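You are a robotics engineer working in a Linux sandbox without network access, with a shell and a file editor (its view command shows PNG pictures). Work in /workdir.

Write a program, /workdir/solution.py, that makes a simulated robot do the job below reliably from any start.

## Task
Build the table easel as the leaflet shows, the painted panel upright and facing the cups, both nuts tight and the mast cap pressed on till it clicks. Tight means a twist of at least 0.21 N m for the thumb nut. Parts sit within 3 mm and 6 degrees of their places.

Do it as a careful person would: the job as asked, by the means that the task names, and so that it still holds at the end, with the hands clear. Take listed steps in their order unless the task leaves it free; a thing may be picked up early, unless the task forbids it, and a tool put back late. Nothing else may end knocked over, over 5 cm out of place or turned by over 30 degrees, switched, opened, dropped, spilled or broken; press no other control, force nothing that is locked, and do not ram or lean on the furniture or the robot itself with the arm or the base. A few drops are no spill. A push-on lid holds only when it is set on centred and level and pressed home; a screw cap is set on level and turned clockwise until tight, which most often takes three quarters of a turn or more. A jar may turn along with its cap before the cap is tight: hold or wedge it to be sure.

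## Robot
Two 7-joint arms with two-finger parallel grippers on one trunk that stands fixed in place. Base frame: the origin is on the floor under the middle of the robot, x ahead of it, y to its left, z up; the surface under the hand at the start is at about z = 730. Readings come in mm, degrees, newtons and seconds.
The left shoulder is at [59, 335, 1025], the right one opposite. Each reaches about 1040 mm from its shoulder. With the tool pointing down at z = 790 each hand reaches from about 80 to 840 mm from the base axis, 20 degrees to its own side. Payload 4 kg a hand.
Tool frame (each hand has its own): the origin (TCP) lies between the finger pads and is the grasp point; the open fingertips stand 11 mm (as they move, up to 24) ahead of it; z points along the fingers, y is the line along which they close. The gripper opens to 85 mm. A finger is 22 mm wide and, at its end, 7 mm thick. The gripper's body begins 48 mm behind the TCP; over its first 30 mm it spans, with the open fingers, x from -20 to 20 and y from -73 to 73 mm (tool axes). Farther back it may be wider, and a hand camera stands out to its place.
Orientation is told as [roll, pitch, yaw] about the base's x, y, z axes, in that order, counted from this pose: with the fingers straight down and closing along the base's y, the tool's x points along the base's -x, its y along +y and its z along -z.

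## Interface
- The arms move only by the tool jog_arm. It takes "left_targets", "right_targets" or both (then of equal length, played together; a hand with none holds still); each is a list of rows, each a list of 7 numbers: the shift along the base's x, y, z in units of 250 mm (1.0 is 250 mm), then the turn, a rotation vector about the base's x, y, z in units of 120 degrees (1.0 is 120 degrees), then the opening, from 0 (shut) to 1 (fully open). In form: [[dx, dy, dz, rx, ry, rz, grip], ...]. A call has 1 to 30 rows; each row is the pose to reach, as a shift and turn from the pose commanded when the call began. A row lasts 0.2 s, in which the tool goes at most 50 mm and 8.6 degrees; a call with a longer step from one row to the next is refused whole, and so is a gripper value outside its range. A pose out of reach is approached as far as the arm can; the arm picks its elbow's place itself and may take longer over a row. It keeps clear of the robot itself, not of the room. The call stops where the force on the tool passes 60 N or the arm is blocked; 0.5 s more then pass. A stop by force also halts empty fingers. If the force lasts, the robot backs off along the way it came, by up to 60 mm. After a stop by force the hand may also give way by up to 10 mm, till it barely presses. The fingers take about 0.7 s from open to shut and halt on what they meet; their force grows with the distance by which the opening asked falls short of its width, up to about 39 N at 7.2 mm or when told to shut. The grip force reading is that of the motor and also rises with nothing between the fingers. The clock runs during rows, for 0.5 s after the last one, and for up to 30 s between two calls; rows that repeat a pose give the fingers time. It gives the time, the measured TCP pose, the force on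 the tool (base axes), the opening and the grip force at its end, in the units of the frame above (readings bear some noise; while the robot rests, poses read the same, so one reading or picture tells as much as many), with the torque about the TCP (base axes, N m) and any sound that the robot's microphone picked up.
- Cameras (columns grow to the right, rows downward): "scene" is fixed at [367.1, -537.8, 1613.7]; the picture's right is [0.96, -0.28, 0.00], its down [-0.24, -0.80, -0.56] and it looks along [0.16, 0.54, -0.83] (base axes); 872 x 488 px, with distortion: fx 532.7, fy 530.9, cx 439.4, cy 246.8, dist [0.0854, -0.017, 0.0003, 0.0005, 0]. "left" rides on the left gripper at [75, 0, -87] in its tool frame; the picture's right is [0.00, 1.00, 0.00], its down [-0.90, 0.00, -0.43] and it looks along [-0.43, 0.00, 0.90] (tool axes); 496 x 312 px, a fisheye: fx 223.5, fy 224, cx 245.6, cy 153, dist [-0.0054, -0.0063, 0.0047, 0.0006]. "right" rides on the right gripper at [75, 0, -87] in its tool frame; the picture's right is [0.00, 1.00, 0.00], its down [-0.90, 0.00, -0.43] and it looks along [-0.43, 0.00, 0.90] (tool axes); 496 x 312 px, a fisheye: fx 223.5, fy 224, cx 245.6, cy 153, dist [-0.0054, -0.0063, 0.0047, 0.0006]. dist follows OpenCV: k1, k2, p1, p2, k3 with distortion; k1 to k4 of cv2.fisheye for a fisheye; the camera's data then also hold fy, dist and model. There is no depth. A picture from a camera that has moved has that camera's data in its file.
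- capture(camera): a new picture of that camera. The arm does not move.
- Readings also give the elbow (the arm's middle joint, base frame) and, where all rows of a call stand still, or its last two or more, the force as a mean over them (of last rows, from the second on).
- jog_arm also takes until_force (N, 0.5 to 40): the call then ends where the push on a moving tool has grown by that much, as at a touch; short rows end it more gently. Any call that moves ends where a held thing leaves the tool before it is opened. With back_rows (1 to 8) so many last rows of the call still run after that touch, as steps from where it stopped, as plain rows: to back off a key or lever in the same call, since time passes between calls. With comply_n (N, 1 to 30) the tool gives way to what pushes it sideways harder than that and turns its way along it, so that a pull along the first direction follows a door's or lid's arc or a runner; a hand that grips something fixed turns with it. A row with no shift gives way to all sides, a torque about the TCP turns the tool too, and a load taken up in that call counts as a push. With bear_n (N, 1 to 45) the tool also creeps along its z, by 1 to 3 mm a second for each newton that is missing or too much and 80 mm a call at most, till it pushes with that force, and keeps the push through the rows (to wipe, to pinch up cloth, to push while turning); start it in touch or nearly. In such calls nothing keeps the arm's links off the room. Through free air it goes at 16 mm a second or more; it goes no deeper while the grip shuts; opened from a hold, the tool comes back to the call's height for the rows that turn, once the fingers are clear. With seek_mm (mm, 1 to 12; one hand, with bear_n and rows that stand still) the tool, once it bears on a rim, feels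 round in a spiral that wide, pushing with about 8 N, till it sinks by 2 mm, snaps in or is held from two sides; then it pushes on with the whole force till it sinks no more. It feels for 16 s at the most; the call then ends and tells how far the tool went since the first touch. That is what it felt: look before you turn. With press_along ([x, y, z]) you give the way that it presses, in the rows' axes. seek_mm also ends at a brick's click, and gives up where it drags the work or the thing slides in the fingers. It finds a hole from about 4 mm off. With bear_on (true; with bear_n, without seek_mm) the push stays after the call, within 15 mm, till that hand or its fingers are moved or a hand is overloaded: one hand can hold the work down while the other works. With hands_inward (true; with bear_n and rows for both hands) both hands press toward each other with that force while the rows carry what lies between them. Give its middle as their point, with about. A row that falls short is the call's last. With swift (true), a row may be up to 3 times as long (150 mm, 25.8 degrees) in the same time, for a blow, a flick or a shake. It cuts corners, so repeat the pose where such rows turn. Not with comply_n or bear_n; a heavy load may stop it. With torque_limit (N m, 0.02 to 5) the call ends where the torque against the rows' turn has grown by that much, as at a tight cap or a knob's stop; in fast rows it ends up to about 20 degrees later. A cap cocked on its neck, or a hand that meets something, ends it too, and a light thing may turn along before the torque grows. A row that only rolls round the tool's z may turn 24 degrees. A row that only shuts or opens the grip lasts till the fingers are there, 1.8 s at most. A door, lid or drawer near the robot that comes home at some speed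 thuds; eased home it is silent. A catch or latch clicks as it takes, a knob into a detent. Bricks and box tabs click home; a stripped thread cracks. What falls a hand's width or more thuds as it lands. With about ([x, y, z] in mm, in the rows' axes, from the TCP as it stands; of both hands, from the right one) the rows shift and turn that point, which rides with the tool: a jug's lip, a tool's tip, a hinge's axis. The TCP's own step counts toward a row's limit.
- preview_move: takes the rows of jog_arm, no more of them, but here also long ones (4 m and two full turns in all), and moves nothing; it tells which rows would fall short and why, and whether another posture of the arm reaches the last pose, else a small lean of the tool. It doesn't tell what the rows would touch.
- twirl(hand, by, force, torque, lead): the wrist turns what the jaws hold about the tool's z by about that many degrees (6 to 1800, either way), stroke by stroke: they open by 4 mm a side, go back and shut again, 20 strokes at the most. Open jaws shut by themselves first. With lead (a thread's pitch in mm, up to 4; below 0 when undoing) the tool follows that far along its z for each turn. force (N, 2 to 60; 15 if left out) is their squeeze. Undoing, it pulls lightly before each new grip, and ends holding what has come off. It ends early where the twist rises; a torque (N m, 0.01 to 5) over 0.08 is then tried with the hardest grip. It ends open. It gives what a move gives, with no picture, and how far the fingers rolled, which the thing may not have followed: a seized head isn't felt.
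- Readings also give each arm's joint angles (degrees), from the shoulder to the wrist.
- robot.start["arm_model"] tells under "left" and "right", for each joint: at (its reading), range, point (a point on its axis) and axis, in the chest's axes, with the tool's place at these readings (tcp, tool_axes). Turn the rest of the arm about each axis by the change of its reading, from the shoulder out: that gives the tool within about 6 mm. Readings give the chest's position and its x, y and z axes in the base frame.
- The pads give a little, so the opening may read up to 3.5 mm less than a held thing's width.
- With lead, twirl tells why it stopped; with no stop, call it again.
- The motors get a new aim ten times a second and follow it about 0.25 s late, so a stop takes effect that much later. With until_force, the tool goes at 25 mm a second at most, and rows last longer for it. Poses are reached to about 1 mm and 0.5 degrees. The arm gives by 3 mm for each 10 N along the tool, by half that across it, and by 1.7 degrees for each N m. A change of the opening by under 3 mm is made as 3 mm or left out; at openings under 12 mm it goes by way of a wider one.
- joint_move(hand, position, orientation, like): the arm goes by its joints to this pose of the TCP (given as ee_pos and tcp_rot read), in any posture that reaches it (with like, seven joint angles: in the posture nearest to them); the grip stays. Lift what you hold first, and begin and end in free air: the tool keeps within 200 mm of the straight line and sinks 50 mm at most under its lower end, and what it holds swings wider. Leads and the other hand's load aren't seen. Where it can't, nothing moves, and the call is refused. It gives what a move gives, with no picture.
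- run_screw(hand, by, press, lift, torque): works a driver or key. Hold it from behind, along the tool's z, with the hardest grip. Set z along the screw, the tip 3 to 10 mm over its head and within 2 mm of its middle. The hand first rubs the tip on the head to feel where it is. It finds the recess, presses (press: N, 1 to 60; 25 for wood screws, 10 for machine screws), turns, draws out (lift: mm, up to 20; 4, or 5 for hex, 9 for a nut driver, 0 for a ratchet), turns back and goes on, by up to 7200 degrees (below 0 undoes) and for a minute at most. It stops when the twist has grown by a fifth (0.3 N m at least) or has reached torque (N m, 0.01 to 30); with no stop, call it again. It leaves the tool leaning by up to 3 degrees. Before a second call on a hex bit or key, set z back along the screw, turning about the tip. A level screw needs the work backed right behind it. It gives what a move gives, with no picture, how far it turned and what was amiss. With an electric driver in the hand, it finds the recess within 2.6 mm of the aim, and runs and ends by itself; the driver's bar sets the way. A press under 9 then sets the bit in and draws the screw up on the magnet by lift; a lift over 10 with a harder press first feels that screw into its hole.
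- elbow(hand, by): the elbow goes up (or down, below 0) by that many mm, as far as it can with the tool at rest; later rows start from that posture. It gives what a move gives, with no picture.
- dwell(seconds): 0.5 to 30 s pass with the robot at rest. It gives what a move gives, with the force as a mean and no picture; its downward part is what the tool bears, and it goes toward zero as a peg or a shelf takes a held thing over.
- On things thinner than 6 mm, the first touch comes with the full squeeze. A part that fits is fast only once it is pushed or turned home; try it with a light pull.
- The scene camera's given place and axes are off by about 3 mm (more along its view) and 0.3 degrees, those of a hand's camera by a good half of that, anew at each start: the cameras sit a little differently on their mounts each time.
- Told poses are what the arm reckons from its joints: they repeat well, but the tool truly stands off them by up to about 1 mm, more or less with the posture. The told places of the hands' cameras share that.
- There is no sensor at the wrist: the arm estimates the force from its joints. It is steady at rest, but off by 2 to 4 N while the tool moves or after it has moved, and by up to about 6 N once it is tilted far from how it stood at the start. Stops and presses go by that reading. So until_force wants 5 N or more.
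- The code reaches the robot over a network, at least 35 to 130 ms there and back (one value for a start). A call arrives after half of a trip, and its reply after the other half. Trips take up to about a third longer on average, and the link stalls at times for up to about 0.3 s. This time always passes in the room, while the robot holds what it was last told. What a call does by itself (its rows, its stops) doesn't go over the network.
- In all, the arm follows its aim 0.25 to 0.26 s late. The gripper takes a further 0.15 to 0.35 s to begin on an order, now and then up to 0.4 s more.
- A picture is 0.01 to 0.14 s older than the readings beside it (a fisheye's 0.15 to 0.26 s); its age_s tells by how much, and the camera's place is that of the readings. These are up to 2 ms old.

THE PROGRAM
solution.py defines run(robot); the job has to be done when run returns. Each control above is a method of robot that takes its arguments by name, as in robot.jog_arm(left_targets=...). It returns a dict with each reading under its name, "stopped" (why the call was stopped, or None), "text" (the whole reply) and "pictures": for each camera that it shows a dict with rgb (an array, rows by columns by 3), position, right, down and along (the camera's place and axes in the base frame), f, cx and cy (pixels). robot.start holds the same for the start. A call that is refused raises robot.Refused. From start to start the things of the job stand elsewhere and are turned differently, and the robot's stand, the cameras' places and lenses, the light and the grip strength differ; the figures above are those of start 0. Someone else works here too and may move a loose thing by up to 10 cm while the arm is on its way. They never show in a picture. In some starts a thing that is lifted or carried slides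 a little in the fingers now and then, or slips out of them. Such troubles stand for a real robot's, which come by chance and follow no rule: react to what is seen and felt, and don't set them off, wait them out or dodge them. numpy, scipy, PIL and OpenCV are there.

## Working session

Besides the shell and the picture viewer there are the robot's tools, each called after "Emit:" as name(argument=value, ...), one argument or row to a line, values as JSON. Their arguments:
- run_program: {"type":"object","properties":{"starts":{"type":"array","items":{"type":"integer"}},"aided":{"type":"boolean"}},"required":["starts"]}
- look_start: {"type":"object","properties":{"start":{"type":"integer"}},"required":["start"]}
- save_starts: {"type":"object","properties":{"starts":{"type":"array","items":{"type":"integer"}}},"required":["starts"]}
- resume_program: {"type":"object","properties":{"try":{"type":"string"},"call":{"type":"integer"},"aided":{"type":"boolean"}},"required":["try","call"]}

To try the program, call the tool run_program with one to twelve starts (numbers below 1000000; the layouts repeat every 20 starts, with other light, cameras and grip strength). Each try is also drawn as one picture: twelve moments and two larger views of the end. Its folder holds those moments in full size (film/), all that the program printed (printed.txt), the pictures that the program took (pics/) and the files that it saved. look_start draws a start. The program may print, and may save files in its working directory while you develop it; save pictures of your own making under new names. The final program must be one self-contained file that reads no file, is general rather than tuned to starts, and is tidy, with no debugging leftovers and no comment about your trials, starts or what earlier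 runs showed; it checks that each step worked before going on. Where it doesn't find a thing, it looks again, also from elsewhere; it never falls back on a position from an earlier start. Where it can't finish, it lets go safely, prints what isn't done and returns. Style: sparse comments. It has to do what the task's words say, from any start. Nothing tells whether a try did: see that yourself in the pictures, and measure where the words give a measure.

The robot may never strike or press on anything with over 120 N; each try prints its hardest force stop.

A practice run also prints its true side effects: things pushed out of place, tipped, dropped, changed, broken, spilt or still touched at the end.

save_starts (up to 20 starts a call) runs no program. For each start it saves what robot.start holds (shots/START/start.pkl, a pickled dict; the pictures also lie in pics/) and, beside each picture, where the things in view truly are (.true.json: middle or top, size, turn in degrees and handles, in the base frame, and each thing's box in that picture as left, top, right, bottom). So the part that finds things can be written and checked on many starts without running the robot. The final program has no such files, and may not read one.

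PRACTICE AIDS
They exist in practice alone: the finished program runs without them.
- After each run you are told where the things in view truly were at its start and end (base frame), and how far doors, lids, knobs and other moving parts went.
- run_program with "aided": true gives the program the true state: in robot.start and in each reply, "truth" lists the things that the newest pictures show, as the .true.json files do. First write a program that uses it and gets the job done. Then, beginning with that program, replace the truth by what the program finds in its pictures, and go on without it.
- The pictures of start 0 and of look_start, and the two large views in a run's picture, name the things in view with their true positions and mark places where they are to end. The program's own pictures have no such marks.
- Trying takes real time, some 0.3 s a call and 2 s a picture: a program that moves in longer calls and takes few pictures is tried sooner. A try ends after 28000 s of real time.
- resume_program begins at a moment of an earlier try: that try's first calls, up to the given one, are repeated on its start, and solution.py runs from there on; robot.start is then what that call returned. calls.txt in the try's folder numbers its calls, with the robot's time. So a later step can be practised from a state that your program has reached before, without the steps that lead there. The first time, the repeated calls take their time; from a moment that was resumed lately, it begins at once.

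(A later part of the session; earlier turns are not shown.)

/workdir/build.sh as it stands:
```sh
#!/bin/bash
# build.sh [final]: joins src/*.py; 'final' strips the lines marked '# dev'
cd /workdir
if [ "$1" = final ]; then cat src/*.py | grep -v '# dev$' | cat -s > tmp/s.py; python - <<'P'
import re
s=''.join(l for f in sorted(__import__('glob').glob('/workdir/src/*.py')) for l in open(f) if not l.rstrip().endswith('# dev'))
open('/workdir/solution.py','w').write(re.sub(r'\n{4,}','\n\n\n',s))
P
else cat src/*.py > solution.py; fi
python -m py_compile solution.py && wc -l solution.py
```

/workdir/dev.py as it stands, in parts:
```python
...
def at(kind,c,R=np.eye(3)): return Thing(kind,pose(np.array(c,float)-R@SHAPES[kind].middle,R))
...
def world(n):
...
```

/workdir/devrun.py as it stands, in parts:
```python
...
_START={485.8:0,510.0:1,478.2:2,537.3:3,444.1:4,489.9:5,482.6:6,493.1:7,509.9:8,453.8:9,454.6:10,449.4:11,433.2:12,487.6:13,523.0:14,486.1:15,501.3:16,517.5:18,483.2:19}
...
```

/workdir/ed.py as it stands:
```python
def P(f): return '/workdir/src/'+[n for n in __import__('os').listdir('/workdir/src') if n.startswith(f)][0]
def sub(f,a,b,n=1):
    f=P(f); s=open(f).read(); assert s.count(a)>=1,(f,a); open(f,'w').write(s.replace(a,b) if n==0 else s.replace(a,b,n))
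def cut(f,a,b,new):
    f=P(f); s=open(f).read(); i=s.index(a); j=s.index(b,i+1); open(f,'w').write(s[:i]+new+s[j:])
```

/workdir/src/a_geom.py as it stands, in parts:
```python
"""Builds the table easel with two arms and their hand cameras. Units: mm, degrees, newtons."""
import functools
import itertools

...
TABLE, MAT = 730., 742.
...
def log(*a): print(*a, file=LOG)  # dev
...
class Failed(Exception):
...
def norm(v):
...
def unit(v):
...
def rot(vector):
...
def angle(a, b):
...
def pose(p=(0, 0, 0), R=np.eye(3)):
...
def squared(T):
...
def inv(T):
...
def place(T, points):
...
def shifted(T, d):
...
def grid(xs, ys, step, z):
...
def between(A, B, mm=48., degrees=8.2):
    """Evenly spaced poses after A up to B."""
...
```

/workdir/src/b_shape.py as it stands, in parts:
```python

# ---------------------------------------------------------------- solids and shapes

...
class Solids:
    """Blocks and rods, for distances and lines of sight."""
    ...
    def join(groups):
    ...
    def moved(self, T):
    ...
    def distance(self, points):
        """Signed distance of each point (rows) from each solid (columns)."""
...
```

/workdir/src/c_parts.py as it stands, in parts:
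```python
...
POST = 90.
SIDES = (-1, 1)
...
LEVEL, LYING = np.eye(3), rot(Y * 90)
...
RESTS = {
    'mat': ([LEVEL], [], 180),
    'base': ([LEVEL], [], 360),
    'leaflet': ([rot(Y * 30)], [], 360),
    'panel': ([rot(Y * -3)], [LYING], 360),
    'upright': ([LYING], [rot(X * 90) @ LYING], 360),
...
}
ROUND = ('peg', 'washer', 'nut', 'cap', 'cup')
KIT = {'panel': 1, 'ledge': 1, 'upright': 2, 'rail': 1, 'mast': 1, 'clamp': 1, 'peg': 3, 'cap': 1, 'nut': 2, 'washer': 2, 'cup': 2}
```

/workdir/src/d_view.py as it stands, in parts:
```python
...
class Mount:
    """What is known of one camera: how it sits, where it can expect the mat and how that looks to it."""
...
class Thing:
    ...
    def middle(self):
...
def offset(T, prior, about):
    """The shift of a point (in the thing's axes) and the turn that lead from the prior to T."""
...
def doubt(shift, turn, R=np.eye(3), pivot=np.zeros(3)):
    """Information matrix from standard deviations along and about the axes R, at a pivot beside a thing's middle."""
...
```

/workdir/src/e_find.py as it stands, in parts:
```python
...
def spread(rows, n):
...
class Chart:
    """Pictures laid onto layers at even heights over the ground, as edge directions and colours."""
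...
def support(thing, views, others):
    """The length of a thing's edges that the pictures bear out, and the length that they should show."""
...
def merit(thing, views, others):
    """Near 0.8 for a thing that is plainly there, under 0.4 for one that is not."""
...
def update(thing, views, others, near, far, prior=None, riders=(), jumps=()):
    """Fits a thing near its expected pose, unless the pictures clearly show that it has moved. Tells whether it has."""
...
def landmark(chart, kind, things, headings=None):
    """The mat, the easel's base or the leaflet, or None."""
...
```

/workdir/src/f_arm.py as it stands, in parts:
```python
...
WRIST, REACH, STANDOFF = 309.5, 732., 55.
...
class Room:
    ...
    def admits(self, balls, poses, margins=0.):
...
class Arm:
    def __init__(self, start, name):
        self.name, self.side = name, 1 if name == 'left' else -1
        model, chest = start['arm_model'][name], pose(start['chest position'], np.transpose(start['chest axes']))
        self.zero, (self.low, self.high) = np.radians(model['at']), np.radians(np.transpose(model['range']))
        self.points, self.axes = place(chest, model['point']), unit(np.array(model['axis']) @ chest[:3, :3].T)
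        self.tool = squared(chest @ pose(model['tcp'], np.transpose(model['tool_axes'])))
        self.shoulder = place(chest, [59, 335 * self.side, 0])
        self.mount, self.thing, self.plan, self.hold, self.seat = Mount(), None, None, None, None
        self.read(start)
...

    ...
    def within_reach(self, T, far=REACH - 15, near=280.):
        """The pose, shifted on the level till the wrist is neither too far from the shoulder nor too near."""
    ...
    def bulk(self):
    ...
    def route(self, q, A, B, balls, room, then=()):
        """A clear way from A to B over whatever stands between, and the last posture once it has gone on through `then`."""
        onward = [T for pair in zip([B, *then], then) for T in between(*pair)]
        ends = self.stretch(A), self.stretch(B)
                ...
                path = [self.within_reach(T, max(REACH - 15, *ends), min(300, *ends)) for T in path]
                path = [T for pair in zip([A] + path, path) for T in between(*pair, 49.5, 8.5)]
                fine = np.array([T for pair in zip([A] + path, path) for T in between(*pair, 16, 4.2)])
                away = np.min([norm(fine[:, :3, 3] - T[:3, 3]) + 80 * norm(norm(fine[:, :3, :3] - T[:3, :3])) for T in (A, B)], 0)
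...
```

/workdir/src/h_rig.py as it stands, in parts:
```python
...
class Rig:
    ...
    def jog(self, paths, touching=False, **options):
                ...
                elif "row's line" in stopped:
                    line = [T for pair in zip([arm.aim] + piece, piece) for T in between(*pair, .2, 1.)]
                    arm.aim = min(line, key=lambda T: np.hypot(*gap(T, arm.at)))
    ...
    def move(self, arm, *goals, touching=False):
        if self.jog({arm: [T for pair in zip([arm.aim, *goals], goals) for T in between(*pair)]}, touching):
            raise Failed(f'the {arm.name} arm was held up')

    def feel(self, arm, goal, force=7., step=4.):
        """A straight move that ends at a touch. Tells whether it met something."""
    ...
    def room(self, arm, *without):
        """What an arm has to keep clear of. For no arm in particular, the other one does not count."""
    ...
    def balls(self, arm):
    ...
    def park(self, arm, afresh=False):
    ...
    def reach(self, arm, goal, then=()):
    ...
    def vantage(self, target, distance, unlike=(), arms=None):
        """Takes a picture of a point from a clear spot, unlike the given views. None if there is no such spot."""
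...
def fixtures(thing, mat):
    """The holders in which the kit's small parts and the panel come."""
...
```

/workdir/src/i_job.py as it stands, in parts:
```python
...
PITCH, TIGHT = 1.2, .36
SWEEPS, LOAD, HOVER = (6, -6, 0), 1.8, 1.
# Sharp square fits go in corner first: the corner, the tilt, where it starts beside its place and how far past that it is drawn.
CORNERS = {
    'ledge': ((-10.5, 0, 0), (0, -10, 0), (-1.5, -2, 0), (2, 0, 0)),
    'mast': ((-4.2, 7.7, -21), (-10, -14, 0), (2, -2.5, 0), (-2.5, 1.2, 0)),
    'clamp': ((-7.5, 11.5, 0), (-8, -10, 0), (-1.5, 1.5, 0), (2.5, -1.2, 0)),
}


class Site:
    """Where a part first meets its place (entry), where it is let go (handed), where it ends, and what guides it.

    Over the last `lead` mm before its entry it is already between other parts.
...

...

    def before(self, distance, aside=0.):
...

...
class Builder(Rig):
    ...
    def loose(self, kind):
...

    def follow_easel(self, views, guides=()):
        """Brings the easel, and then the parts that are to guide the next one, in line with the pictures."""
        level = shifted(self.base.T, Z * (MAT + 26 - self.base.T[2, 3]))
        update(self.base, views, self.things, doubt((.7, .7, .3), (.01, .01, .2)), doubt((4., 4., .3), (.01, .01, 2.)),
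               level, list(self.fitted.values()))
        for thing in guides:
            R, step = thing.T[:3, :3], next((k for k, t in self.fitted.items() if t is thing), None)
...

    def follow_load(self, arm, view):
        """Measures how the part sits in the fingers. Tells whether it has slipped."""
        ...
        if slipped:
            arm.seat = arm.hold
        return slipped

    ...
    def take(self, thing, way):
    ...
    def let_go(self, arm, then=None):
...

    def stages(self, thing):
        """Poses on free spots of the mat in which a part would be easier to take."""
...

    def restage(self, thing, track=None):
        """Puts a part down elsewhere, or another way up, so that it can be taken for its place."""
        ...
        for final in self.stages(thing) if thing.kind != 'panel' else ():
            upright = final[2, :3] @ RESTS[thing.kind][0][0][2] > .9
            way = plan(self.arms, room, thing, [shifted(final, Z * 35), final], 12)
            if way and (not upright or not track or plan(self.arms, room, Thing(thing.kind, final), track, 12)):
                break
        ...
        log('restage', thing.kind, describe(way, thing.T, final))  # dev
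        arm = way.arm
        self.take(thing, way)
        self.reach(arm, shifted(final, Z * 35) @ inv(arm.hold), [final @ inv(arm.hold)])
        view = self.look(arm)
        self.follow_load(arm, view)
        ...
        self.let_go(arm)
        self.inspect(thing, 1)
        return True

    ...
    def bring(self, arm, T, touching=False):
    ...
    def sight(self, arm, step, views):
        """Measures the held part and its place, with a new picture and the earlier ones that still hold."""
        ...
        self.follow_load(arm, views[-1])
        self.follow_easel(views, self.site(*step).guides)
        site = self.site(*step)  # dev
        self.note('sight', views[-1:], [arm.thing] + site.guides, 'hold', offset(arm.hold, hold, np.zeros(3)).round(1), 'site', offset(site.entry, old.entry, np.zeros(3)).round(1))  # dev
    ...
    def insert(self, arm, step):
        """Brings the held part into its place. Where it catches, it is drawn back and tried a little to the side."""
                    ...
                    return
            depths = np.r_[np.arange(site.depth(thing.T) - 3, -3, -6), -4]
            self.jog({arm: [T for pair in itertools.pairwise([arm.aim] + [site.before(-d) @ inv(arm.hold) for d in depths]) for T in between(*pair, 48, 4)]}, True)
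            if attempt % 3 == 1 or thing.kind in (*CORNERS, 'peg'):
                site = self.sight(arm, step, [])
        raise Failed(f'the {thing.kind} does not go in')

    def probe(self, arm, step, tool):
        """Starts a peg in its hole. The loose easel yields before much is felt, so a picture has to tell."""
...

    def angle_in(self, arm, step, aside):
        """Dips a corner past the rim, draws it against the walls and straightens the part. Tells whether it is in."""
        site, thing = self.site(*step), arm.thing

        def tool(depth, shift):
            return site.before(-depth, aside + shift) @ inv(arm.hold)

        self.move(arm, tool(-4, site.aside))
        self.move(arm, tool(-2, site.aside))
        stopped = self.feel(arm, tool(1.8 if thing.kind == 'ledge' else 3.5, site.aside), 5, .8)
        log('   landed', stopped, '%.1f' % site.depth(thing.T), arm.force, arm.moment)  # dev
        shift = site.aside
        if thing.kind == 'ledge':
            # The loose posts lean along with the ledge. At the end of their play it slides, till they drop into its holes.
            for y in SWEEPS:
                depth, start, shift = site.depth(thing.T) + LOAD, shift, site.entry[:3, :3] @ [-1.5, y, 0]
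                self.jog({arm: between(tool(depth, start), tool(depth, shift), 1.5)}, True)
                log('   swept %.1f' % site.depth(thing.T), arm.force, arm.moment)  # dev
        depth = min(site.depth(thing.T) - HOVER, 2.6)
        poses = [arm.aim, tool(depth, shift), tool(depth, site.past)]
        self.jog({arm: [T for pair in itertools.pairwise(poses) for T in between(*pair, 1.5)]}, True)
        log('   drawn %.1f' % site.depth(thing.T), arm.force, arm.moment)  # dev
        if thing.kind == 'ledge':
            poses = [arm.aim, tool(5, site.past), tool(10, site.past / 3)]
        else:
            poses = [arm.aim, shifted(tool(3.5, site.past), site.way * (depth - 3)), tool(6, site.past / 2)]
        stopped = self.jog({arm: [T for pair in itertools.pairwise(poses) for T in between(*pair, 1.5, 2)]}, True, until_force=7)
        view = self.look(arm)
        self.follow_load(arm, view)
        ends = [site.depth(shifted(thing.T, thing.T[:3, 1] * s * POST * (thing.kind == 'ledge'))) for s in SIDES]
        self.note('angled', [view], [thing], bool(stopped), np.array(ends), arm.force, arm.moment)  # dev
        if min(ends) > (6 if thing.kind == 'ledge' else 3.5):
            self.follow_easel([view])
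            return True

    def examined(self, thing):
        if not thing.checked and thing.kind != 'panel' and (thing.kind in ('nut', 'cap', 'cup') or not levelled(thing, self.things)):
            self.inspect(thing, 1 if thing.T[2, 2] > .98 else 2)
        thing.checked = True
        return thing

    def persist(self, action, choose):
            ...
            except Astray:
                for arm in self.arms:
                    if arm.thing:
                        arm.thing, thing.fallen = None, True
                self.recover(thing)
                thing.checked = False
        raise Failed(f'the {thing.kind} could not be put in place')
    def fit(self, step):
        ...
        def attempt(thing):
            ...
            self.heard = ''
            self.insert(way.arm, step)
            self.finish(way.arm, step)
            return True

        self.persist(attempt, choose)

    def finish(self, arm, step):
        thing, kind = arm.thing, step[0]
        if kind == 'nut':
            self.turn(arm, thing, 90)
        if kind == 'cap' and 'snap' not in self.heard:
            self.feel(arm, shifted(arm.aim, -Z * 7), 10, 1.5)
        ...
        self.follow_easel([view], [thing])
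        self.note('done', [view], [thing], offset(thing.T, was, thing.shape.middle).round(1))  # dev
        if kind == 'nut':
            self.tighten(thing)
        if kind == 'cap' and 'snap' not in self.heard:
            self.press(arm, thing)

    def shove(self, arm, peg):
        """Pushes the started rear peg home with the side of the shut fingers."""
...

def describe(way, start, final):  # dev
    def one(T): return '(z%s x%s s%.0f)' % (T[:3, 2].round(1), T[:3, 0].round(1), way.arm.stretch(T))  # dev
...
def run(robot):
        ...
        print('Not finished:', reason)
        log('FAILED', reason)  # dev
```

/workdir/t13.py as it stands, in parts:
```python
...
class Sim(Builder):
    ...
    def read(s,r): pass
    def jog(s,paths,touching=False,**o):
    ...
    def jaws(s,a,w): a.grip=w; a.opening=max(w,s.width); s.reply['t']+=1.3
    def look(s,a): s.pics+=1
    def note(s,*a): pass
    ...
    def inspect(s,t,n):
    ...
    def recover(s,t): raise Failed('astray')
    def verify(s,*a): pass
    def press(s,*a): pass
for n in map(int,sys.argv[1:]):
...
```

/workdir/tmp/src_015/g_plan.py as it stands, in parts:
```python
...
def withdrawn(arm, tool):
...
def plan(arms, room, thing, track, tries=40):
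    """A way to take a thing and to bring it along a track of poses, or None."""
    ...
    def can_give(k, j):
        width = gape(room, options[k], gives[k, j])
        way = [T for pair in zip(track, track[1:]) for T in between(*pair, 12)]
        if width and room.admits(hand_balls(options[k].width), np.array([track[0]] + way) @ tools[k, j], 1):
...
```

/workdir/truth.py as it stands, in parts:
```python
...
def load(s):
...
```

```bash
cd /workdir && python - <<'E'
from ed import *
cut('i',"# Sharp square fits go in","class Site:",'''# Sharp square fits go in corner first: the corner, the tilt, where it starts beside its place and how far past that it is drawn.
CORNERS = {
    'ledge': ((-10.5, 0, 0), (0, -10, 0), (-1.5, -2, 0), (2, 0, 0)),
    'mast': ((-4.2, 7.7, -21), (-10, -14, 0), (2, -2.5, 0), (-2.5, 1.2, 0)),
    'clamp': ((-7.5, 11.5, 0), (-8, -10, 0), (-1.5, 1.5, 0), (2.5, -1.2, 0)),
}
# How deep that corner is when the tilted part rests on the rim.
DIPS = {'ledge': 3.7, 'mast': 1.8, 'clamp': 2.3}


''')
sub('i',"SWEEPS, LOAD, HOVER = (6, -6, 0), 1.8, 1.","SWEEPS, LOAD, HOVER = (6, -6, 0), 1.6, .8")
cut('i',"    def angle_in(self","    def examined",'''    def angle_in(self, arm, step, aside):
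        """Dips a corner past the rim, draws it against the walls and straightens the part. Tells whether it is in."""
        site, thing = self.site(*step), arm.thing

        def tool(depth, shift):
            return site.before(-depth, aside + shift) @ inv(arm.hold)

        def tilted(depth, shift):
            return shifted(tool(0, shift), site.way * depth)

        def creep(*poses, **options):
            path = [T for pair in itertools.pairwise([arm.aim, *poses]) for T in between(*pair, 1.5, 2)]
            return self.jog({arm: path}, True, **options)

        self.move(arm, tool(-4, site.aside))
        self.move(arm, tool(-2, site.aside))
        stopped = self.feel(arm, tilted(6, site.aside), 5, .7)
        log('   landed', stopped, '%.1f' % site.depth(thing.T), '%.1f' % site.depth(arm.aim @ arm.hold), arm.force, arm.moment)  # dev
        shift = site.aside
        if thing.kind == 'ledge':
            # The loose posts lean along with the ledge. At the end of their play it slides, till they drop into its holes.
            for y in SWEEPS:
                depth, start, shift = site.depth(thing.T) + LOAD, shift, site.entry[:3, :3] @ [-1.5, y, 0]
                creep(tilted(depth, start), tilted(depth, shift))
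                log('   swept %.1f' % site.depth(thing.T), arm.force, arm.moment)  # dev
        arm.hold = inv(arm.at) @ shifted(thing.T, site.way * (DIPS[thing.kind] - site.depth(thing.T)))
        depth = DIPS[thing.kind] - HOVER
        creep(tilted(depth, shift), tilted(depth, site.past))
        log('   drawn %.1f' % site.depth(thing.T), arm.force, arm.moment)  # dev
        if thing.kind == 'ledge':
            stopped = creep(tool(5, site.past), tool(12, site.past / 3), until_force=7)
        else:
            stopped = creep(shifted(tool(3.5, site.past), site.way * (depth - 3)), tool(7, site.past / 2), until_force=7)
        view = self.look(arm)
        self.follow_load(arm, view)
        ends = [site.depth(shifted(thing.T, thing.T[:3, 1] * s * POST * (thing.kind == 'ledge'))) for s in SIDES]
        self.note('angled', [view], [thing], bool(stopped), np.array(ends), arm.force, arm.moment)  # dev
        if min(ends) > (7 if thing.kind == 'ledge' else 4):
            self.follow_easel([view])
            return True

''')
cut('i',"    def follow_easel(self","        for thing in guides:",'''    def follow_easel(self, views, guides=()):
        """Brings the easel, and then the parts that are to guide the next one, in line with the pictures."""
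        level = shifted(self.base.T, Z * (MAT + 26 - self.base.T[2, 3]))
        update(self.base, views, self.things, doubt((.7, .7, .3), (.01, .01, .2)), doubt((4., 4., .3), (.01, .01, 2.)),
               level, list(self.fitted.values()))
''')
sub('i',"    def follow_load(self, arm, view):",'''    def shown(self, things, views):
        """False if the pictures should show the things well and do not."""
        shown, due = sum(support(thing, views, self.things) for thing in things)
        log('   shown', things[0].kind, round(shown), round(due)) if shown < .4 * due else None  # dev
        return shown > .25 * due - 12

    def review(self):
        """Looks the easel over from two sides, and finds it again if it has been moved."""
        parts, views = [self.base, *self.fitted.values()], []
        for _ in range(2):
            views += filter(None, [self.vantage(place(self.base.T, [-30, 0, 60]), 300, views)])
        if views and not self.shown(parts, views):
            others = [t for t in self.things if t not in parts]
            x, y, _ = self.base.middle
            found = landmark(Chart(views, (x - 260, x + 260), (y - 300, y + 300), others, 5.), 'base', others, np.arange(-60, 61, 3.))
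            change = found.T @ inv(self.base.T) if found else np.eye(4)
            for part in parts:
                part.T = squared(change @ part.T)
        if views:
            self.follow_easel(views, parts[1:])
            self.note('review', views, parts)  # dev
        return views

    def follow_load(self, arm, view):''')
sub('i',"        arm.seat = arm.hold\n        self.move(arm, lifted","        arm.seat, arm.source = arm.hold, arm.at @ arm.hold\n        self.move(arm, lifted")
sub('f',"self.mount, self.thing, self.plan, self.hold, self.seat = Mount(), None, None, None, None","self.mount = Mount()\n        self.thing = self.plan = self.hold = self.seat = self.source = None")
sub('i',"    def stages(self, thing):",'''    def escape(self, arm):
        """Opens the hand and backs it out into free air."""
        room, arm.thing = self.room(arm), None
        self.jaws(arm, arm.plan.gapes[1])
        out = -arm.aim[:3, 2]
        ways = [out, unit(out + Z), Z, unit(Z - X), -X]
        way = next((w for w in ways if room.admits(self.balls(arm), [shifted(arm.aim, w * d) for d in (15, 30, 50)], -1)), out)
        self.feel(arm, arm.within_reach(shifted(arm.aim, way * 50), REACH, 262), 15, 8)

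    def set_down(self, arm, final):
        thing = arm.thing
        self.reach(arm, shifted(final, Z * 35) @ inv(arm.hold), [final @ inv(arm.hold)])
        view = self.look(arm)
        self.follow_load(arm, view)
        self.note('stage', [view], [thing])  # dev
        self.bring(arm, shifted(final, Z * 8))
        self.feel(arm, shifted(final, -Z * .5) @ inv(arm.hold), 6, 2)
        thing.T = final
        self.let_go(arm)

    def put_back(self, arm):
        arm.plan.gapes = arm.plan.gapes[::-1]
        self.set_down(arm, arm.source)

    def stages(self, thing):''')
cut('i',"        arm = way.arm\n        self.take(thing, way)\n        self.reach(arm, shifted(final","        self.inspect(thing, 1)\n        return True","""        self.take(thing, way)
        self.set_down(way.arm, final)
""")
sub('i',"        self.follow_easel(views, self.site(*step).guides)\n","""        if not self.shown([self.base, *self.fitted.values()], views[-1:]):
            raise Misfit
        self.follow_easel(views, self.site(*step).guides)
""")
sub('i',"        raise Failed(f'the {thing.kind} does not go in')\n","        raise Misfit\n")
sub('i',"class Site:",'''class Misfit(Exception):
    """A part does not go in, or its place is not to be seen."""


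class Site:''')
sub('i',"""                    if arm.thing:
                        arm.thing, thing.fallen = None, True
""","""                    if arm.thing:
                        thing.fallen = True
                        self.escape(arm)
""")
sub('i',"""            self.insert(way.arm, step)
            self.finish(way.arm, step)
""","""            try:
                self.insert(way.arm, step)
            except Misfit:
                log('misfit')  # dev
                self.retreat(way.arm, step)
                self.put_back(way.arm)
                self.inspect(thing, 1)
                self.review()
                return False
            self.finish(way.arm, step)
""")
sub('i',"    def probe(self, arm, step, tool):",'''    def retreat(self, arm, step):
        """Draws the held part back the way it came."""
        site = self.site(*step)
        for T in site.track[-3::-1]:
            if site.depth(T) < site.depth(arm.thing.T):
                self.feel(arm, T @ inv(arm.hold), 15, 5)

    def probe(self, arm, step, tool):''')
sub('i',"""        self.note('done', [view], [thing], offset(thing.T, was, thing.shape.middle).round(1))  # dev
""","""        self.note('done', [view], [thing], offset(thing.T, was, thing.shape.middle).round(1))  # dev
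        if not self.present(thing, view):
            del self.fitted[step]
            thing.fallen = True
            raise Astray
""")
sub('i',"    def shove(self, arm, peg):",'''    def present(self, thing, view):
        """Whether a picture, or one of two more from elsewhere, shows a fitted part in its place."""
        views = [view]
        while merit(thing, views[-1:], self.things) < .25:
            view = len(views) < 3 and self.vantage(thing.middle, 120 + thing.shape.radius, views)
            if not view:
                return len(views) < 2
            views.append(view)
            self.follow_easel([view], [thing])
            self.note('again', [view], [thing])  # dev
        return True

    def shove(self, arm, peg):''')
cut('i',"        for arm in self.arms:\n            self.park(arm)\n\n\ndef describe","def describe",'''        self.review()

    def leave(self):
        """Puts down what is still held and takes the hands away."""
        for arm in self.arms:
            for action in (self.put_back, self.escape):
                with contextlib.suppress(Failed, Astray):
                    if arm.thing:
                        action(arm)
            with contextlib.suppress(Failed, self.robot.Refused):
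                self.park(arm)


''')
sub('a',"import functools\n","import contextlib\nimport functools\n")
sub('i',"        log('FAILED', reason)  # dev","        log('FAILED', reason)  # dev\n    builder.leave()")
E
tail -25 src/i_job.py; python t13.py 10 | cut -c1-200 | head -30
```

```text
        """Puts down what is still held and takes the hands away."""
        for arm in self.arms:
            for action in (self.put_back, self.escape):
                with contextlib.suppress(Failed, Astray):
                    if arm.thing:
                        action(arm)
            with contextlib.suppress(Failed, self.robot.Refused):
                self.park(arm)


def describe(way, start, final):  # dev
    def one(T): return '(z%s x%s s%.0f)' % (T[:3, 2].round(1), T[:3, 0].round(1), way.arm.stretch(T))  # dev
    return ' '.join([way.arm.name, 'w%g' % way.grip.width, str(way.grip.spot), 'c%.1f' % way.grip.cost, one(start @ way.taken), one(final @ way.given), str(way.gapes)])  # dev
# dev
# dev
SKIP = ()  # dev
def run(robot):
    exec(open('/workdir/trial.py').read(), globals(), dict(robot=robot))  # dev
    builder = Builder(robot)
    try:
        builder.build()
    except Failed as reason:
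        print('Not finished:', reason)
        log('FAILED', reason)  # dev
    builder.leave()
plan ('upright', -1) left w20 [ 0.  0. 80.] c6.8 (z[-0.7  0.  -0.7] x[ 0.7  0.  -0.7] s629) (z[ 0.7  0.  -0.7] x[0.7 0.  0.7] s351) (34, 34)Traceback (most recent call last):
  File "/workdir/t13.py", line 53, in <module>
    try: b.fit(step)
         ~~~~~^^^^^^
  File "<string>", line 1975, in fit
  File "<string>", line 1936, in persist
  File "<string>", line 1964, in attempt
  File "<string>", line 1837, in insert
  File "<string>", line 1823, in approach
  File "<string>", line 1808, in sight
  File "<string>", line 1653, in shown
  File "<string>", line 1653, in <genexpr>
  File "<string>", line 749, in support
  File "<string>", line 522, in outline
AttributeError: 'NoneType' object has no attribute 'T'
```

```bash
cd /workdir && python - <<'E'
s=open('t13.py').read()
s=s.replace("    def verify(s,*a): pass\n","    def shown(s,*a): return True\n    def present(s,*a): return True\n")
open('t13.py','w').write(s)
E
cat > t25.py <<'E'
import dev
from dev import *
n=10
V,T,O=world(n); r=type('R',(),{})(); r.start=pickle.load(open('shots/%d/start.pkl'%n,'rb')); b=Builder(r); b.things=T; b.mat=T[0]; b.base=T[1]
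for t in list(T): T+=fixtures(t,b.mat)
for a in b.arms: a.q,a.aim,a.at=a.home,a.rest,a.rest
up=sorted(b.loose('upright'),key=lambda t:t.middle[1]); up[0].T=b.site('upright',-1).final; b.fitted['upright',-1]=up[0]
th=up[1]; track=b.site('upright',1).track; room=b.room(None,th)
print(b.base.T[:3,3],[(t.kind,t.middle.round()) for t in T if t.kind in KIT])
for final in b.stages(th):
    w=plan(b.arms,room,th,[shifted(final,Z*35),final],12)
    w2=plan(b.arms,room,Thing('upright',final),track,12)
    print(place(final,th.shape.middle).round(),final[:3,2].round(1),bool(w),w2 and describe(w2,final,track[-1]))
E
python t25.py; python t13.py 10 | cut -c1-200 | head -8
```

```text
[510.73 154.82 767.48] [('panel', array([ 549., -145.,  818.])), ('ledge', array([294., 279., 757.])), ('upright', array([452., 396., 752.])), ('upright', array([511.,  65., 849.])), ('rail', array([440., 460., 753.])), ('mast', array([362., 527., 750.])), ('clamp', array([449., 600., 745.])), ('peg', array([403., -78., 750.])), ('peg', array([403., -25., 750.])), ('peg', array([ 387., -130.,  750.])), ('cap', array([580., 610., 742.])), ('nut', array([ 392., -273.,  749.])), ('nut', array([ 462., -199.,  749.])), ('washer', array([315., -36., 752.])), ('washer', array([315., -85., 752.])), ('cup', array([ 479., -315.,  748.])), ('cup', array([ 624., -173.,  753.]))]
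[452. 396. 752.] [1. 0. 0.] True None
[452. 396. 752.] [-1.  0.  0.] True None
[470. 364. 752.] [1. 0. 0.] True None
[470. 364. 752.] [-1.  0.  0.] True None
[ 320. -176.  752.] [1. 0. 0.] True right w20 [ 0.  0. 80.] c6.1 (z[-0.6  0.  -0.8] x[-0.8 -0.   0.6] s487) (z[ 0.8  0.  -0.6] x[-0.6 -0.  -0.8] s610) (34, 34)
[ 320. -176.  752.] [-1.  0.  0.] True None
plan ('upright', -1) left w20 [ 0.  0. 80.] c6.8 (z[-0.7  0.  -0.7] x[ 0.7  0.  -0.7] s629) (z[ 0.7  0.  -0.7] x[0.7 0.  0.7] s351) (34, 34)
   unwound left [  1.  19.  37.  77. -11.  88. 155.] [-44.  20. -29.  75.  10.  87. 136.] 4.3s (0.0, 0.0)
FAIL ('upright', 1) there is no way to take the upright
plan ('peg', -1) left w15.6 [  0.   0. -12.] c14.9 (z[ 0.4  0.  -0.9] x[-0.9 -0.  -0.4] s413) (z[ 0.4  0.  -0.9] x[-0.9 -0.  -0.4] s414) (29.6, 29.6)
plan ('peg', 1) left w15.6 [  0.   0. -12.] c14.9 (z[ 0.4  0.  -0.9] x[-0.9 -0.  -0.4] s460) (z[ 0.4  0.  -0.9] x[-0.9 -0.  -0.4] s327) (29.6, 29.6)
plan ('ledge', 0) right w50 [ -7. -23.  10.] c9.8 (z[ 0.  0. -1.] x[-0.  1.  0.] s637) (z[ 0. -0. -1.] x[-0.  1. -0.] s655) (64, 64)
   drawn 2.9 [0. 0. 0.] [0. 0. 0.]
plan ('rail', 0) left w26 [ 0.  0. 11.] c5.3 (z[ 0.3  0.  -1. ] x[-1.  -0.  -0.3] s325) (z[ 0.  -0.3 -1. ] x[-0.   1.  -0.3] s509) (40, 40)
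```

```bash
cd /workdir && python - <<'E'
from ed import *
cut('i',"    def stages(self, thing):","    def restage(self",'''    def stages(self, thing):
        """Poses on free spots of the mat in which a part may be easier to take, the likelier ones first."""
        spots = place(self.mat.T, grid((-135, 136), (-390, 391), 15, 0.).reshape(-1, 3))
        spots = spots[place(inv(self.base.T), spots)[:, 0] < 0]
        solids = Solids.join(t.shape.bulk.moved(t.T) for t in self.things if t not in (thing, self.mat))
        free = np.minimum(solids.distance(spots + Z * 5).min(1), solids.distance(spots + Z * 100).min(1) - 40)
        spots, free = spots[free > 25], free[free > 25]
        spots = spots[np.argsort(np.abs(spots[:, 1]) / 4 + np.abs(spots[:, 0] - 480) / 3 - np.minimum(free, 70) * 3)]
        rests = [usual_rest(thing.kind)]
        if thing.kind in ('upright', 'mast'):
            rests += RESTS[thing.kind][1]
        elif thing.T[2, :3] @ rests[0][2] < .6:
            rests += [LYING] if thing.kind in ROUND else [rot((X if thing.kind == 'clamp' else Y) * s * 90) for s in SIDES]
        hull, options = spread(thing.shape.hull, 60), []
        for (n, rest), yaw in itertools.product(enumerate(rests), (0, 90, 180, 270)):
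            R, chosen = rot(Z * yaw) @ rest, []
            for spot in spots if yaw == 0 or thing.kind not in ROUND or n else ():
                if len(chosen) < 5 and all(norm(spot - p) > 80 for p in chosen):
                    T = pose(spot - R @ thing.shape.middle * [1, 1, 0] - Z * (thing.shape.hull @ R[2]).min(), R)
                    if solids.distance(place(T, hull)).min() > 8:
                        options.append((3 * n + len(chosen), T))
                        chosen.append(spot)
        return [T for _, T in sorted(options, key=lambda option: option[0])]

''')
sub('i',"""            upright = final[2, :3] @ RESTS[thing.kind][0][0][2] > .9
""","""            halfway = thing.kind not in ('upright', 'mast') and final[2, :3] @ usual_rest(thing.kind)[2] < .9
""")
sub('i',"if way and (not upright or not track or plan(self.arms, room, Thing(thing.kind, final), track, 12)):","if way and (halfway or not track or plan(self.arms, room, Thing(thing.kind, final), track, 12)):")
sub('c',"ROUND = ('peg'","\n\ndef usual_rest(kind):\n    return rot(Y * 11.5) if kind == 'clamp' else RESTS[kind][0][0]\n\n\nROUND = ('peg'")
E
python t25.py; python t13.py 10 | cut -c1-200 | head -8
```

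```text
[510.73 154.82 767.48] [('panel', array([ 549., -145.,  818.])), ('ledge', array([294., 279., 757.])), ('upright', array([452., 396., 752.])), ('upright', array([511.,  65., 849.])), ('rail', array([440., 460., 753.])), ('mast', array([362., 527., 750.])), ('clamp', array([449., 600., 745.])), ('peg', array([403., -78., 750.])), ('peg', array([403., -25., 750.])), ('peg', array([ 387., -130.,  750.])), ('cap', array([580., 610., 742.])), ('nut', array([ 392., -273.,  749.])), ('nut', array([ 462., -199.,  749.])), ('washer', array([315., -36., 752.])), ('washer', array([315., -85., 752.])), ('cup', array([ 479., -315.,  748.])), ('cup', array([ 624., -173.,  753.]))]
[485. 364. 752.] [1. 0. 0.] True None
[ 335. -206.  752.] [0. 1. 0.] True right w20 [ 0.  0. 80.] c6.1 (z[ 0.  -0.6 -0.8] x[ 0.  -0.8  0.6] s429) (z[ 0.8  0.  -0.6] x[-0.6 -0.  -0.8] s610) (34, 34)
[485. 364. 752.] [-1.  0.  0.] True None
[305.  49. 752.] [-0. -1.  0.] True right w20 [ 0.  0. 80.] c5.9 (z[ 0.   0.9 -0.5] x[-0.   0.5  0.9] s285) (z[ 0.5  0.  -0.9] x[-0.9 -0.  -0.5] s655) (34, 34)
[ 335. -206.  752.] [1. 0. 0.] True None
[350.  34. 752.] [0. 1. 0.] True left w20 [ 0.  0. 80.] c5.9 (z[-0.  -0.9 -0.5] x[ 0.  -0.5  0.9] s310) (z[ 0.5  0.  -0.9] x[-0.9 -0.  -0.5] s319) (29, 34)
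[ 335. -206.  752.] [-1.  0.  0.] True None
[ 335. -206.  752.] [-0. -1.  0.] True right w20 [ 0.  0. 80.] c6.1 (z[ 0.   0.6 -0.8] x[-0.   0.8  0.6] s285) (z[ 0.8  0.  -0.6] x[-0.6 -0.  -0.8] s610) (34, 34)
[440.   4. 752.] [1. 0. 0.] True None
[350. 124. 752.] [0. 1. 0.] True left w20 [ 0.  0. 80.] c6.4 (z[-0.  -0.8 -0.6] x[ 0.  -0.6  0.8] s304) (z[ 0.6  0.  -0.8] x[-0.8 -0.  -0.6] s279) (34, 34)
[440.   4. 752.] [-1.  0.  0.] True right w20 [ 0.  0. 80.] c6.1 (z[ 0.6  0.  -0.8] x[0.8 0.  0.6] s385) (z[ 0.8  0.  -0.6] x[-0.6 -0.  -0.8] s610) (29, 34)
[350. 124. 752.] [-0. -1.  0.] True left w20 [ 0.  0. 80.] c6.4 (z[ 0.   0.8 -0.6] x[-0.   0.6  0.8] s560) (z[ 0.6  0.  -0.8] x[-0.8 -0.  -0.6] s279) (34, 34)
[320.  19. 752.] [1. 0. 0.] True None
[380. 334. 752.] [0. 1. 0.] True left w20 [  0.   0. 105.] c9.4 (z[ 0.  -0.8 -0.6] x[ 0.  -0.6  0.8] s436) (z[ 0.6  0.  -0.8] x[-0.8 -0.  -0.6] s287) (34, 34)
[305.  19. 752.] [-1.  0.  0.] True right w20 [ 0.  0. 80.] c6.1 (z[ 0.6  0.  -0.8] x[0.8 0.  0.6] s358) (z[ 0.8  0.  -0.6] x[-0.6 -0.  -0.8] s610) (34, 34)
[380. 334. 752.] [-0. -1.  0.] True left w20 [ 0.  0. 80.] c6.4 (z[ 0.   0.8 -0.6] x[-0.   0.6  0.8] s421) (z[ 0.6  0.  -0.8] x[-0.8 -0.  -0.6] s279) (34, 34)
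[485. 364. 752.] [ 1. -0.  0.] False left w20 [ 0.  0. 80.] c6.5 (z[-0.4 -0.  -0.9] x[-0.9  0.   0.4] s552) (z[ 0.  -0.9 -0.4] x[-0.   0.4 -0.9] s503) (34, 34)
[ 335. -206.  752.] [0. 1. 0.] False left w20 [ 0.  0. 80.] c6.4 (z[-0.  -0.8 -0.6] x[-0.  -0.6  0.8] s398) (z[ 0.  -0.6 -0.8] x[-0.   0.8 -0.6] s474) (34, 34)
[485. 364. 752.] [-1.  0.  0.] False left w20 [ 0.  0. 80.] c6.5 (z[ 0.4 -0.  -0.9] x[ 0.9 -0.   0.4] s305) (z[ 0.  -0.9 -0.4] x[-0.   0.4 -0.9] s503) (34, 34)
[335.  49. 752.] [-0. -1.  0.] False left w20 [ 0.  0. 80.] c6.1 (z[ 0.   0.6 -0.8] x[0.  0.8 0.6] s558) (z[ 0.  -0.8 -0.6] x[-0.   0.6 -0.8] s484) (34, 34)
[ 470. -161.  752.] [1. 0. 0.] False None
[ 425. -236.  752.] [0. 1. 0.] True right w20 [ 0.  0. 80.] c6.1 (z[ 0.  -0.6 -0.8] x[ 0.  -0.8  0.6] s472) (z[ 0.8  0.  -0.6] x[-0.6 -0.  -0.8] s610) (34, 34)
[ 425. -236.  752.] [-1.  0.  0.] True None
[ 425. -236.  752.] [-0. -1.  0.] True right w20 [ 0.  0. 80.] c6.1 (z[ 0.   0.6 -0.8] x[-0.   0.8  0.6] s379) (z[ 0.8  0.  -0.6] x[-0.6 -0.  -0.8] s610) (34, 34)
[ 335. -206.  752.] [ 1. -0.  0.] False left w20 [ 0.  0. 80.] c6.5 (z[-0.4 -0.  -0.9] x[-0.9  0.   0.4] s674) (z[ 0.  -0.9 -0.4] x[-0.   0.4 -0.9] s503) (34, 34)
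[350.  64. 752.] [0. 1. 0.] False left w20 [ 0.  0. 80.] c5.9 (z[-0.  -0.9 -0.5] x[-0.  -0.5  0.9] s310) (z[ 0.  -0.5 -0.9] x[-0.   0.9 -0.5] s472) (29, 34)
[ 335. -206.  752.] [-1.  0.  0.] False left w20 [ 0.  0. 80.] c6.1 (z[ 0.6  0.  -0.8] x[ 0.8 -0.   0.6] s546) (z[ 0.  -0.8 -0.6] x[-0.   0.6 -0.8] s484) (34, 34)
[ 335. -206.  752.] [-0. -1.  0.] False left w20 [ 0.  0. 80.] c5.9 (z[-0.   0.1 -1. ] x[0.  1.  0.1] s645) (z[ 0.  -1.  -0.1] x[-0.   0.1 -1. ] s526) (34, 34)
[440.   4. 752.] [ 1. -0.  0.] False left w20 [ 0.  0. 80.] c6.6 (z[-0.3 -0.  -1. ] x[-1.   0.   0.3] s572) (z[ 0.  -1.  -0.3] x[-0.   0.3 -1. ] s514) (29, 34)
[380. 334. 752.] [0. 1. 0.] False left w20 [ 0.  0. 80.] c6.1 (z[ 0.  -0.6 -0.8] x[-0.  -0.8  0.6] s377) (z[ 0.  -0.8 -0.6] x[-0.   0.6 -0.8] s484) (34, 34)
[440.   4. 752.] [-1.  0.  0.] False left w20 [ 0.  0. 80.] c6.1 (z[ 0.6  0.  -0.8] x[ 0.8 -0.   0.6] s378) (z[ 0.  -0.8 -0.6] x[-0.   0.6 -0.8] s484) (29, 34)
[380. 334. 752.] [-0. -1.  0.] False left w20 [ 0.  0. 80.] c6.1 (z[ 0.   0.6 -0.8] x[0.  0.8 0.6] s378) (z[ 0.  -0.8 -0.6] x[-0.   0.6 -0.8] s484) (34, 34)
[320.  19. 752.] [ 1. -0.  0.] False left w20 [ 0.  0. 80.] c6.3 (z[-0.5 -0.  -0.9] x[-0.9  0.   0.5] s529) (z[ 0.  -0.9 -0.5] x[-0.   0.5 -0.9] s492) (34, 34)
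[ 425. -236.  752.] [0. 1. 0.] False left w20 [ 0.  0. 80.] c5.9 (z[-0.  -0.9 -0.5] x[-0.  -0.5  0.9] s475) (z[ 0.  -0.5 -0.9] x[-0.   0.9 -0.5] s472) (34, 34)
[305.  19. 752.] [-1.  0.  0.] False left w20 [ 0.  0. 80.] c6.1 (z[ 0.6  0.  -0.8] x[ 0.8 -0.   0.6] s319) (z[ 0.  -0.8 -0.6] x[-0.   0.6 -0.8] s484) (34, 34)
[ 440. -116.  752.] [-0. -1.  0.] False left w20 [ 0.  0. 80.] c6.5 (z[ 0.   0.4 -0.9] x[0.  0.9 0.4] s691) (z[ 0.  -0.9 -0.4] x[-0.   0.4 -0.9] s503) (34, 34)
[ 440. -161.  752.] [ 1. -0.  0.] False None
[365. 154. 752.] [0. 1. 0.] False left w20 [ 0.  0. 80.] c6.1 (z[ 0.  -0.6 -0.8] x[-0.  -0.8  0.6] s307) (z[ 0.  -0.8 -0.6] x[-0.   0.6 -0.8] s484) (34, 34)
[ 425. -236.  752.] [-1.  0.  0.] False left w20 [ 0.  0. 80.] c6.1 (z[ 0.6  0.  -0.8] x[ 0.8 -0.   0.6] s595) (z[ 0.  -0.8 -0.6] x[-0.   0.6 -0.8] s484) (34, 34)
[365. 124. 752.] [-0. -1.  0.] False left w20 [ 0.  0. 80.] c6.1 (z[ 0.   0.6 -0.8] x[0.  0.8 0.6] s511) (z[ 0.  -0.8 -0.6] x[-0.   0.6 -0.8] s484) (34, 34)
plan ('upright', -1) left w20 [ 0.  0. 80.] c6.8 (z[-0.7  0.  -0.7] x[ 0.7  0.  -0.7] s629) (z[ 0.7  0.  -0.7] x[0.7 0.  0.7] s351) (34, 34)
   unwound left [  1.  19.  37.  77. -11.  88. 155.] [-44.  20. -29.  75.  10.  87. 136.] 4.3s (0.0, 0.0)
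restage upright left w20 [ 0.  0. 80.] c6.0 (z[-0.  0. -1.] x[-1. -0.  0.] s399) (z[ 0. -0. -1.] x[ 0. -1.  0.] s611) (34, 34)
plan ('upright', 1) right w20 [ 0.  0. 80.] c6.1 (z[ 0.  -0.6 -0.8] x[ 0.  -0.8  0.6] s429) (z[ 0.8  0.  -0.6] x[-0.6 -0.  -0.8] s610) (34, 34)
plan ('peg', -1) left w15.6 [  0.   0. -12.] c14.9 (z[ 0.4  0.  -0.9] x[-0.9 -0.  -0.4] s413) (z[ 0.4  0.  -0.9] x[-0.9 -0.  -0.4] s414) (29.6, 29.6)
plan ('peg', 1) left w15.6 [  0.   0. -12.] c14.9 (z[ 0.4  0.  -0.9] x[-0.9 -0.  -0.4] s460) (z[ 0.4  0.  -0.9] x[-0.9 -0.  -0.4] s327) (29.6, 29.6)
   unwound left [ 21.  30.  78.  77. 150. -95.  -7.] [-44.  20. -29.  75.  10.  87. 136.] 10.1s (0.0, 0.0)
plan ('ledge', 0) right w50 [ -7. -23.  10.] c9.8 (z[ 0.  0. -1.] x[-0.  1.  0.] s637) (z[ 0. -0. -1.] x[-0.  1. -0.] s655) (64, 64)
```

```bash
cd /workdir && python - <<'E'
from ed import *
sub('i',"""        if thing.kind in ('upright', 'mast'):
            rests += RESTS[thing.kind][1]
        elif thing.T[2, :3] @ rests[0][2] < .6:""","""        if thing.T[2, :3] @ rests[0][2] < .6:""")
sub('i',"""            halfway = thing.kind not in ('upright', 'mast') and final[2, :3] @ usual_rest(thing.kind)[2] < .9
""","""            halfway = final[2, :3] @ usual_rest(thing.kind)[2] < .9
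""")
sub('i',"""            depths = np.r_[np.arange(site.depth(thing.T) - 3, -3, -6), -4]
            self.jog({arm: [T for pair in itertools.pairwise([arm.aim] + [site.before(-d) @ inv(arm.hold) for d in depths]) for T in between(*pair, 48, 4)]}, True)
""","""            self.draw_out(arm, site)
""")
sub('i',"    def retreat(self, arm, step):",'''    def draw_out(self, arm, site):
        depths = np.r_[np.arange(site.depth(arm.thing.T) - 3, -3, -6), -4]
        self.jog({arm: chain([arm.aim] + [site.before(-d) @ inv(arm.hold) for d in depths], 48, 4)}, True)

    def retreat(self, arm, step):''')
sub('i',"""            path = [T for pair in itertools.pairwise([arm.aim, *poses]) for T in between(*pair, 1.5, 2)]
            return self.jog({arm: path}, True, **options)""","""            return self.jog({arm: chain([arm.aim, *poses], 1.5, 2)}, True, **options)""")
sub('a',"# ---------------------------------------------------------------- solids","XXX") if 0 else None
s=open(P('a')).read()
s+='''

def chain(poses, *limits):
    return [T for pair in zip(poses, poses[1:]) for T in between(*pair, *limits)]
'''
open(P('a'),'w').write(s)
sub('f',"onward = [T for pair in zip([B, *then], then) for T in between(*pair)]","onward = chain([B, *then])")
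sub('f',"path = [T for pair in zip([A] + path, path) for T in between(*pair, 49.5, 8.5)]","path = chain([A, *path], 49.5, 8.5)")
sub('f',"fine = np.array([T for pair in zip([A] + path, path) for T in between(*pair, 16, 4.2)])","fine = np.array(chain([A, *path], 16, 4.2))")
sub('g',"way = [T for pair in zip(track, track[1:]) for T in between(*pair, 12)]","way = chain(track, 12)")
sub('h',"line = [T for pair in zip([arm.aim] + piece, piece) for T in between(*pair, .2, 1.)]","line = chain([arm.aim, *piece], .2, 1.)")
sub('h',"if self.jog({arm: [T for pair in zip([arm.aim, *goals], goals) for T in between(*pair)]}, touching):","if self.jog({arm: chain([arm.aim, *goals])}, touching):")
E
cat > exp_nut.py <<'E'
def _yaw(s,arm,nut):
    r=s.robot.capture(camera=arm.name); q=[q for q in r.get('truth') or [] if 'nut' in q['name'] and norm(nut.middle-q['centre'])<20]
    return [(k['yaw'],k['centre'][2]) for k in q], round(float(np.degrees(np.arctan2(arm.at[1,0],arm.at[0,0]))),1)
_turn0=Builder.turn
def _turn(s,arm,nut,degrees,torque=.25,row=None):
    went,stopped=_turn0(s,arm,nut,degrees,torque,row)
    if stopped or row:
        log('      yaw',_yaw(s,arm,nut),s.reply['stopped'])
        s.last=arm.aim
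    return went,stopped
Builder.turn=_turn
_tight0=Builder.tighten
def _tight(s,nut):
    _tight0(s,nut)
    arm=min(s.arms,key=lambda a:norm(a.at[:3,3]-nut.middle))
    if angle(s.last[:3,2],-Z)>1: return
    s.move(arm,s.last)
    for tq in (.15,.3,.5):
        r=s.robot.twirl(hand=arm.name,by=40,force=60,torque=tq); s.read(r); arm.aim=arm.at
        log('      twirl',tq,r['t'],_yaw(s,arm,nut),r['stopped'],[l for l in r['text'].split('\n') if not l.startswith(('left','right','chest','t:'))])
    s.jaws(arm,38)
    s.jog({arm: between(arm.aim, withdrawn(arm, arm.aim))})
Builder.tighten=_tight
E
cat > exp_corner.py <<'E'
_angle0=Builder.angle_in
_rng=np.random.default_rng(1); _done=set()
def _angle(s,arm,step,aside):
    if step not in _done:
        _done.add(step)
        for k in range(TRIALS.get(step[0],0)):
            d=np.r_[_rng.uniform(-1,1,2),0]*(k>0); ok=_angle0(s,arm,step,d); site=s.site(*step); deep=None
            if ok:
                stopped=s.jog({arm:[site.before(-x)@inv(arm.hold) for x in np.arange(site.depth(arm.aim@arm.hold)+3,22 if step[0]=='ledge' else 17,3)]},True,until_force=7); deep=(bool(stopped),round(site.depth(arm.thing.T),1))
            log('TRIAL',step[0],d.round(1),bool(ok),deep)
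            s.draw_out(arm,site); s.sight(arm,step,[])
        if step[0] in STOP: raise Failed('trials done')
    return _angle0(s,arm,step,aside)
Builder.angle_in=_angle
E
cat > trial.py <<'E'
G=globals(); exec(open('/workdir/devrun.py').read(), G)
n=_START.get(round(robot.start['left_ee_pos'][0],1))
log('start',n)
G['TRIALS']={'ledge':9,'mast':4,'clamp':3}; G['STOP']=()
if n in (4,7,5): G['SKIP']=('ledge','panel',('peg',-1),('peg',1))
elif n in (1,3,16): G['SKIP']=('peg',); G['STOP']=('ledge',)
else: G['TRIALS']={}
exec(open('/workdir/exp_nut.py').read(), G); exec(open('/workdir/exp_corner.py').read(), G)
E
./build.sh; python t13.py 10 7 16
```

```text
2164 solution.py
10 [-100.  100.] t765 p89 u5 cpu17 R:upright R:mast SHORT SHORT
7 [50. 50.] t778 p82 u2 cpu10 w0/200 SHORT HIT:clamp
16 [100.  50.] t852 p81 u2 cpu5 R:cup w14/90 HIT:cap
```

```bash
cd /workdir && python t13.py 7 | grep -B3 -A1 'SHORT\|HIT' | cut -c1-220; python t13.py 10 | grep -B3 -A1 'SHORT\|HIT' | cut -c1-220
```

```text
plan ('nut', 1) right w27.2 [0.  0.  8.5] c14.4 (z[ 0.1  0.9 -0.5] x[-0.   0.5  0.9] s554) (z[ 0.4  0.4 -0.9] x[-0.6 -0.6 -0.5] s673) (41.2, 41.2)
   wrench left 0 300 160
plan ('mast', 0) left w22 [ 0.  0. 32.] c8.1 (z[-0.1  0.  -1. ] x[-1.  -0.   0.1] s527) (z[ 1.   0.  -0.1] x[-0.1 -0.  -1. ] s359) (36, 36)
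SHORT 0 12 [ 65.  60.  35. 127. -44. -77. 148.] [630.53 111.94 980.37] 354.6176898326585
   drawn 1.0 [0. 0. 0.] [0. 0. 0.]
--
plan ('panel', 0) right w4 [  0. -36. 138.] c14.6 (z[ 0.1  0.5 -0.9] x[ 0.  -0.9 -0.5] s637) (z[-0.   0.5 -0.9] x[ 0.  -0.9 -0.5] s662) (18, 18)
plan ('clamp', 0) left w40 [-12.   0.   6.] c8.4 (z[-0.1 -0.2 -1. ] x[-0.6  0.8 -0.1] s661) (z[ 0.3  0.  -1. ] x[-1.  -0.  -0.3] s614) (54, 54)
   drawn 1.5 [0. 0. 0.] [0. 0. 0.]
HIT [642.68 105.61 984.78]
plan ('cap', 0) left w21 [0. 0. 7.] c13.5 (z[-0.1  0.5 -0.9] x[-0.2  0.8  0.5] s503) (z[ 0.2 -0.8 -0.5] x[-0.1  0.5 -0.9] s548) (35, 35)
plan ('cup', -1) right w38 [ 0.  0. 18.] c7.1 (z[ 0.3  0.1 -1. ] x[-0.9 -0.2 -0.3] s550) (z[ 0.3  0.1 -1. ] x[-0.9 -0.3 -0.3] s587) (52, 52)
plan ('cup', 1) right w38 [ 0.  0. 18.] c7.3 (z[ 0.1  0.1 -1. ] x[-0.9 -0.5 -0.1] s335) (z[ 0.1  0.1 -1. ] x[-0.9 -0.5 -0.1] s669) (52, 52)
7 [50. 50.] t778 p82 u2 cpu13 SHORT HIT:clamp
plan ('clamp', 0) left w52 [-12.   0.   6.] c7.6 (z[-0.2 -0.1 -1. ] x[ 0.  -1.   0.1] s541) (z[-0.   0.3 -1. ] x[ 0.  -1.  -0.3] s575) (66, 66)
   drawn 1.5 [0. 0. 0.] [0. 0. 0.]
plan ('cap', 0) left w21 [ 0.  0. 10.] c13.3 (z[-0.1 -0.3 -1. ] x[-0.   1.  -0.3] s663) (z[ 0.5  0.8 -0.3] x[0.1 0.2 1. ] s545) (35, 35)
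SHORT 2 5 [  79.   53.   38.   87.   41.   80. -125.] [501.46 138.7  998.46] 544.2432500565584
SHORT 0 2 [  79.   53.   38.   87.   41.   80. -125.] [ 474.93   92.67 1019.69] 572.7993640973241
   unwound left [ -5.  18.  28.  77.  -8.  87. 152.] [-44.  20. -29.  75.  10.  87. 136.] 3.9s (0.0, 0.0)
plan ('cup', -1) right w38 [ 0.  0. 18.] c7.1 (z[-0.2  0.1 -1. ] x[-1.  -0.2  0.2] s652) (z[ 0.2  0.1 -1. ] x[-0.8 -0.5 -0.3] s513) (52, 52)
plan ('cup', 1) right w38 [ 0.  0. 25.] c8.9 (z[-0.1 -0.7 -0.7] x[ 0.  -0.7  0.7] s511) (z[ 0.4  0.6 -0.7] x[-0.4 -0.6 -0.7] s416) (52, 52)
10 [-100.  100.] t765 p89 u5 cpu17 SHORT SHORT
```

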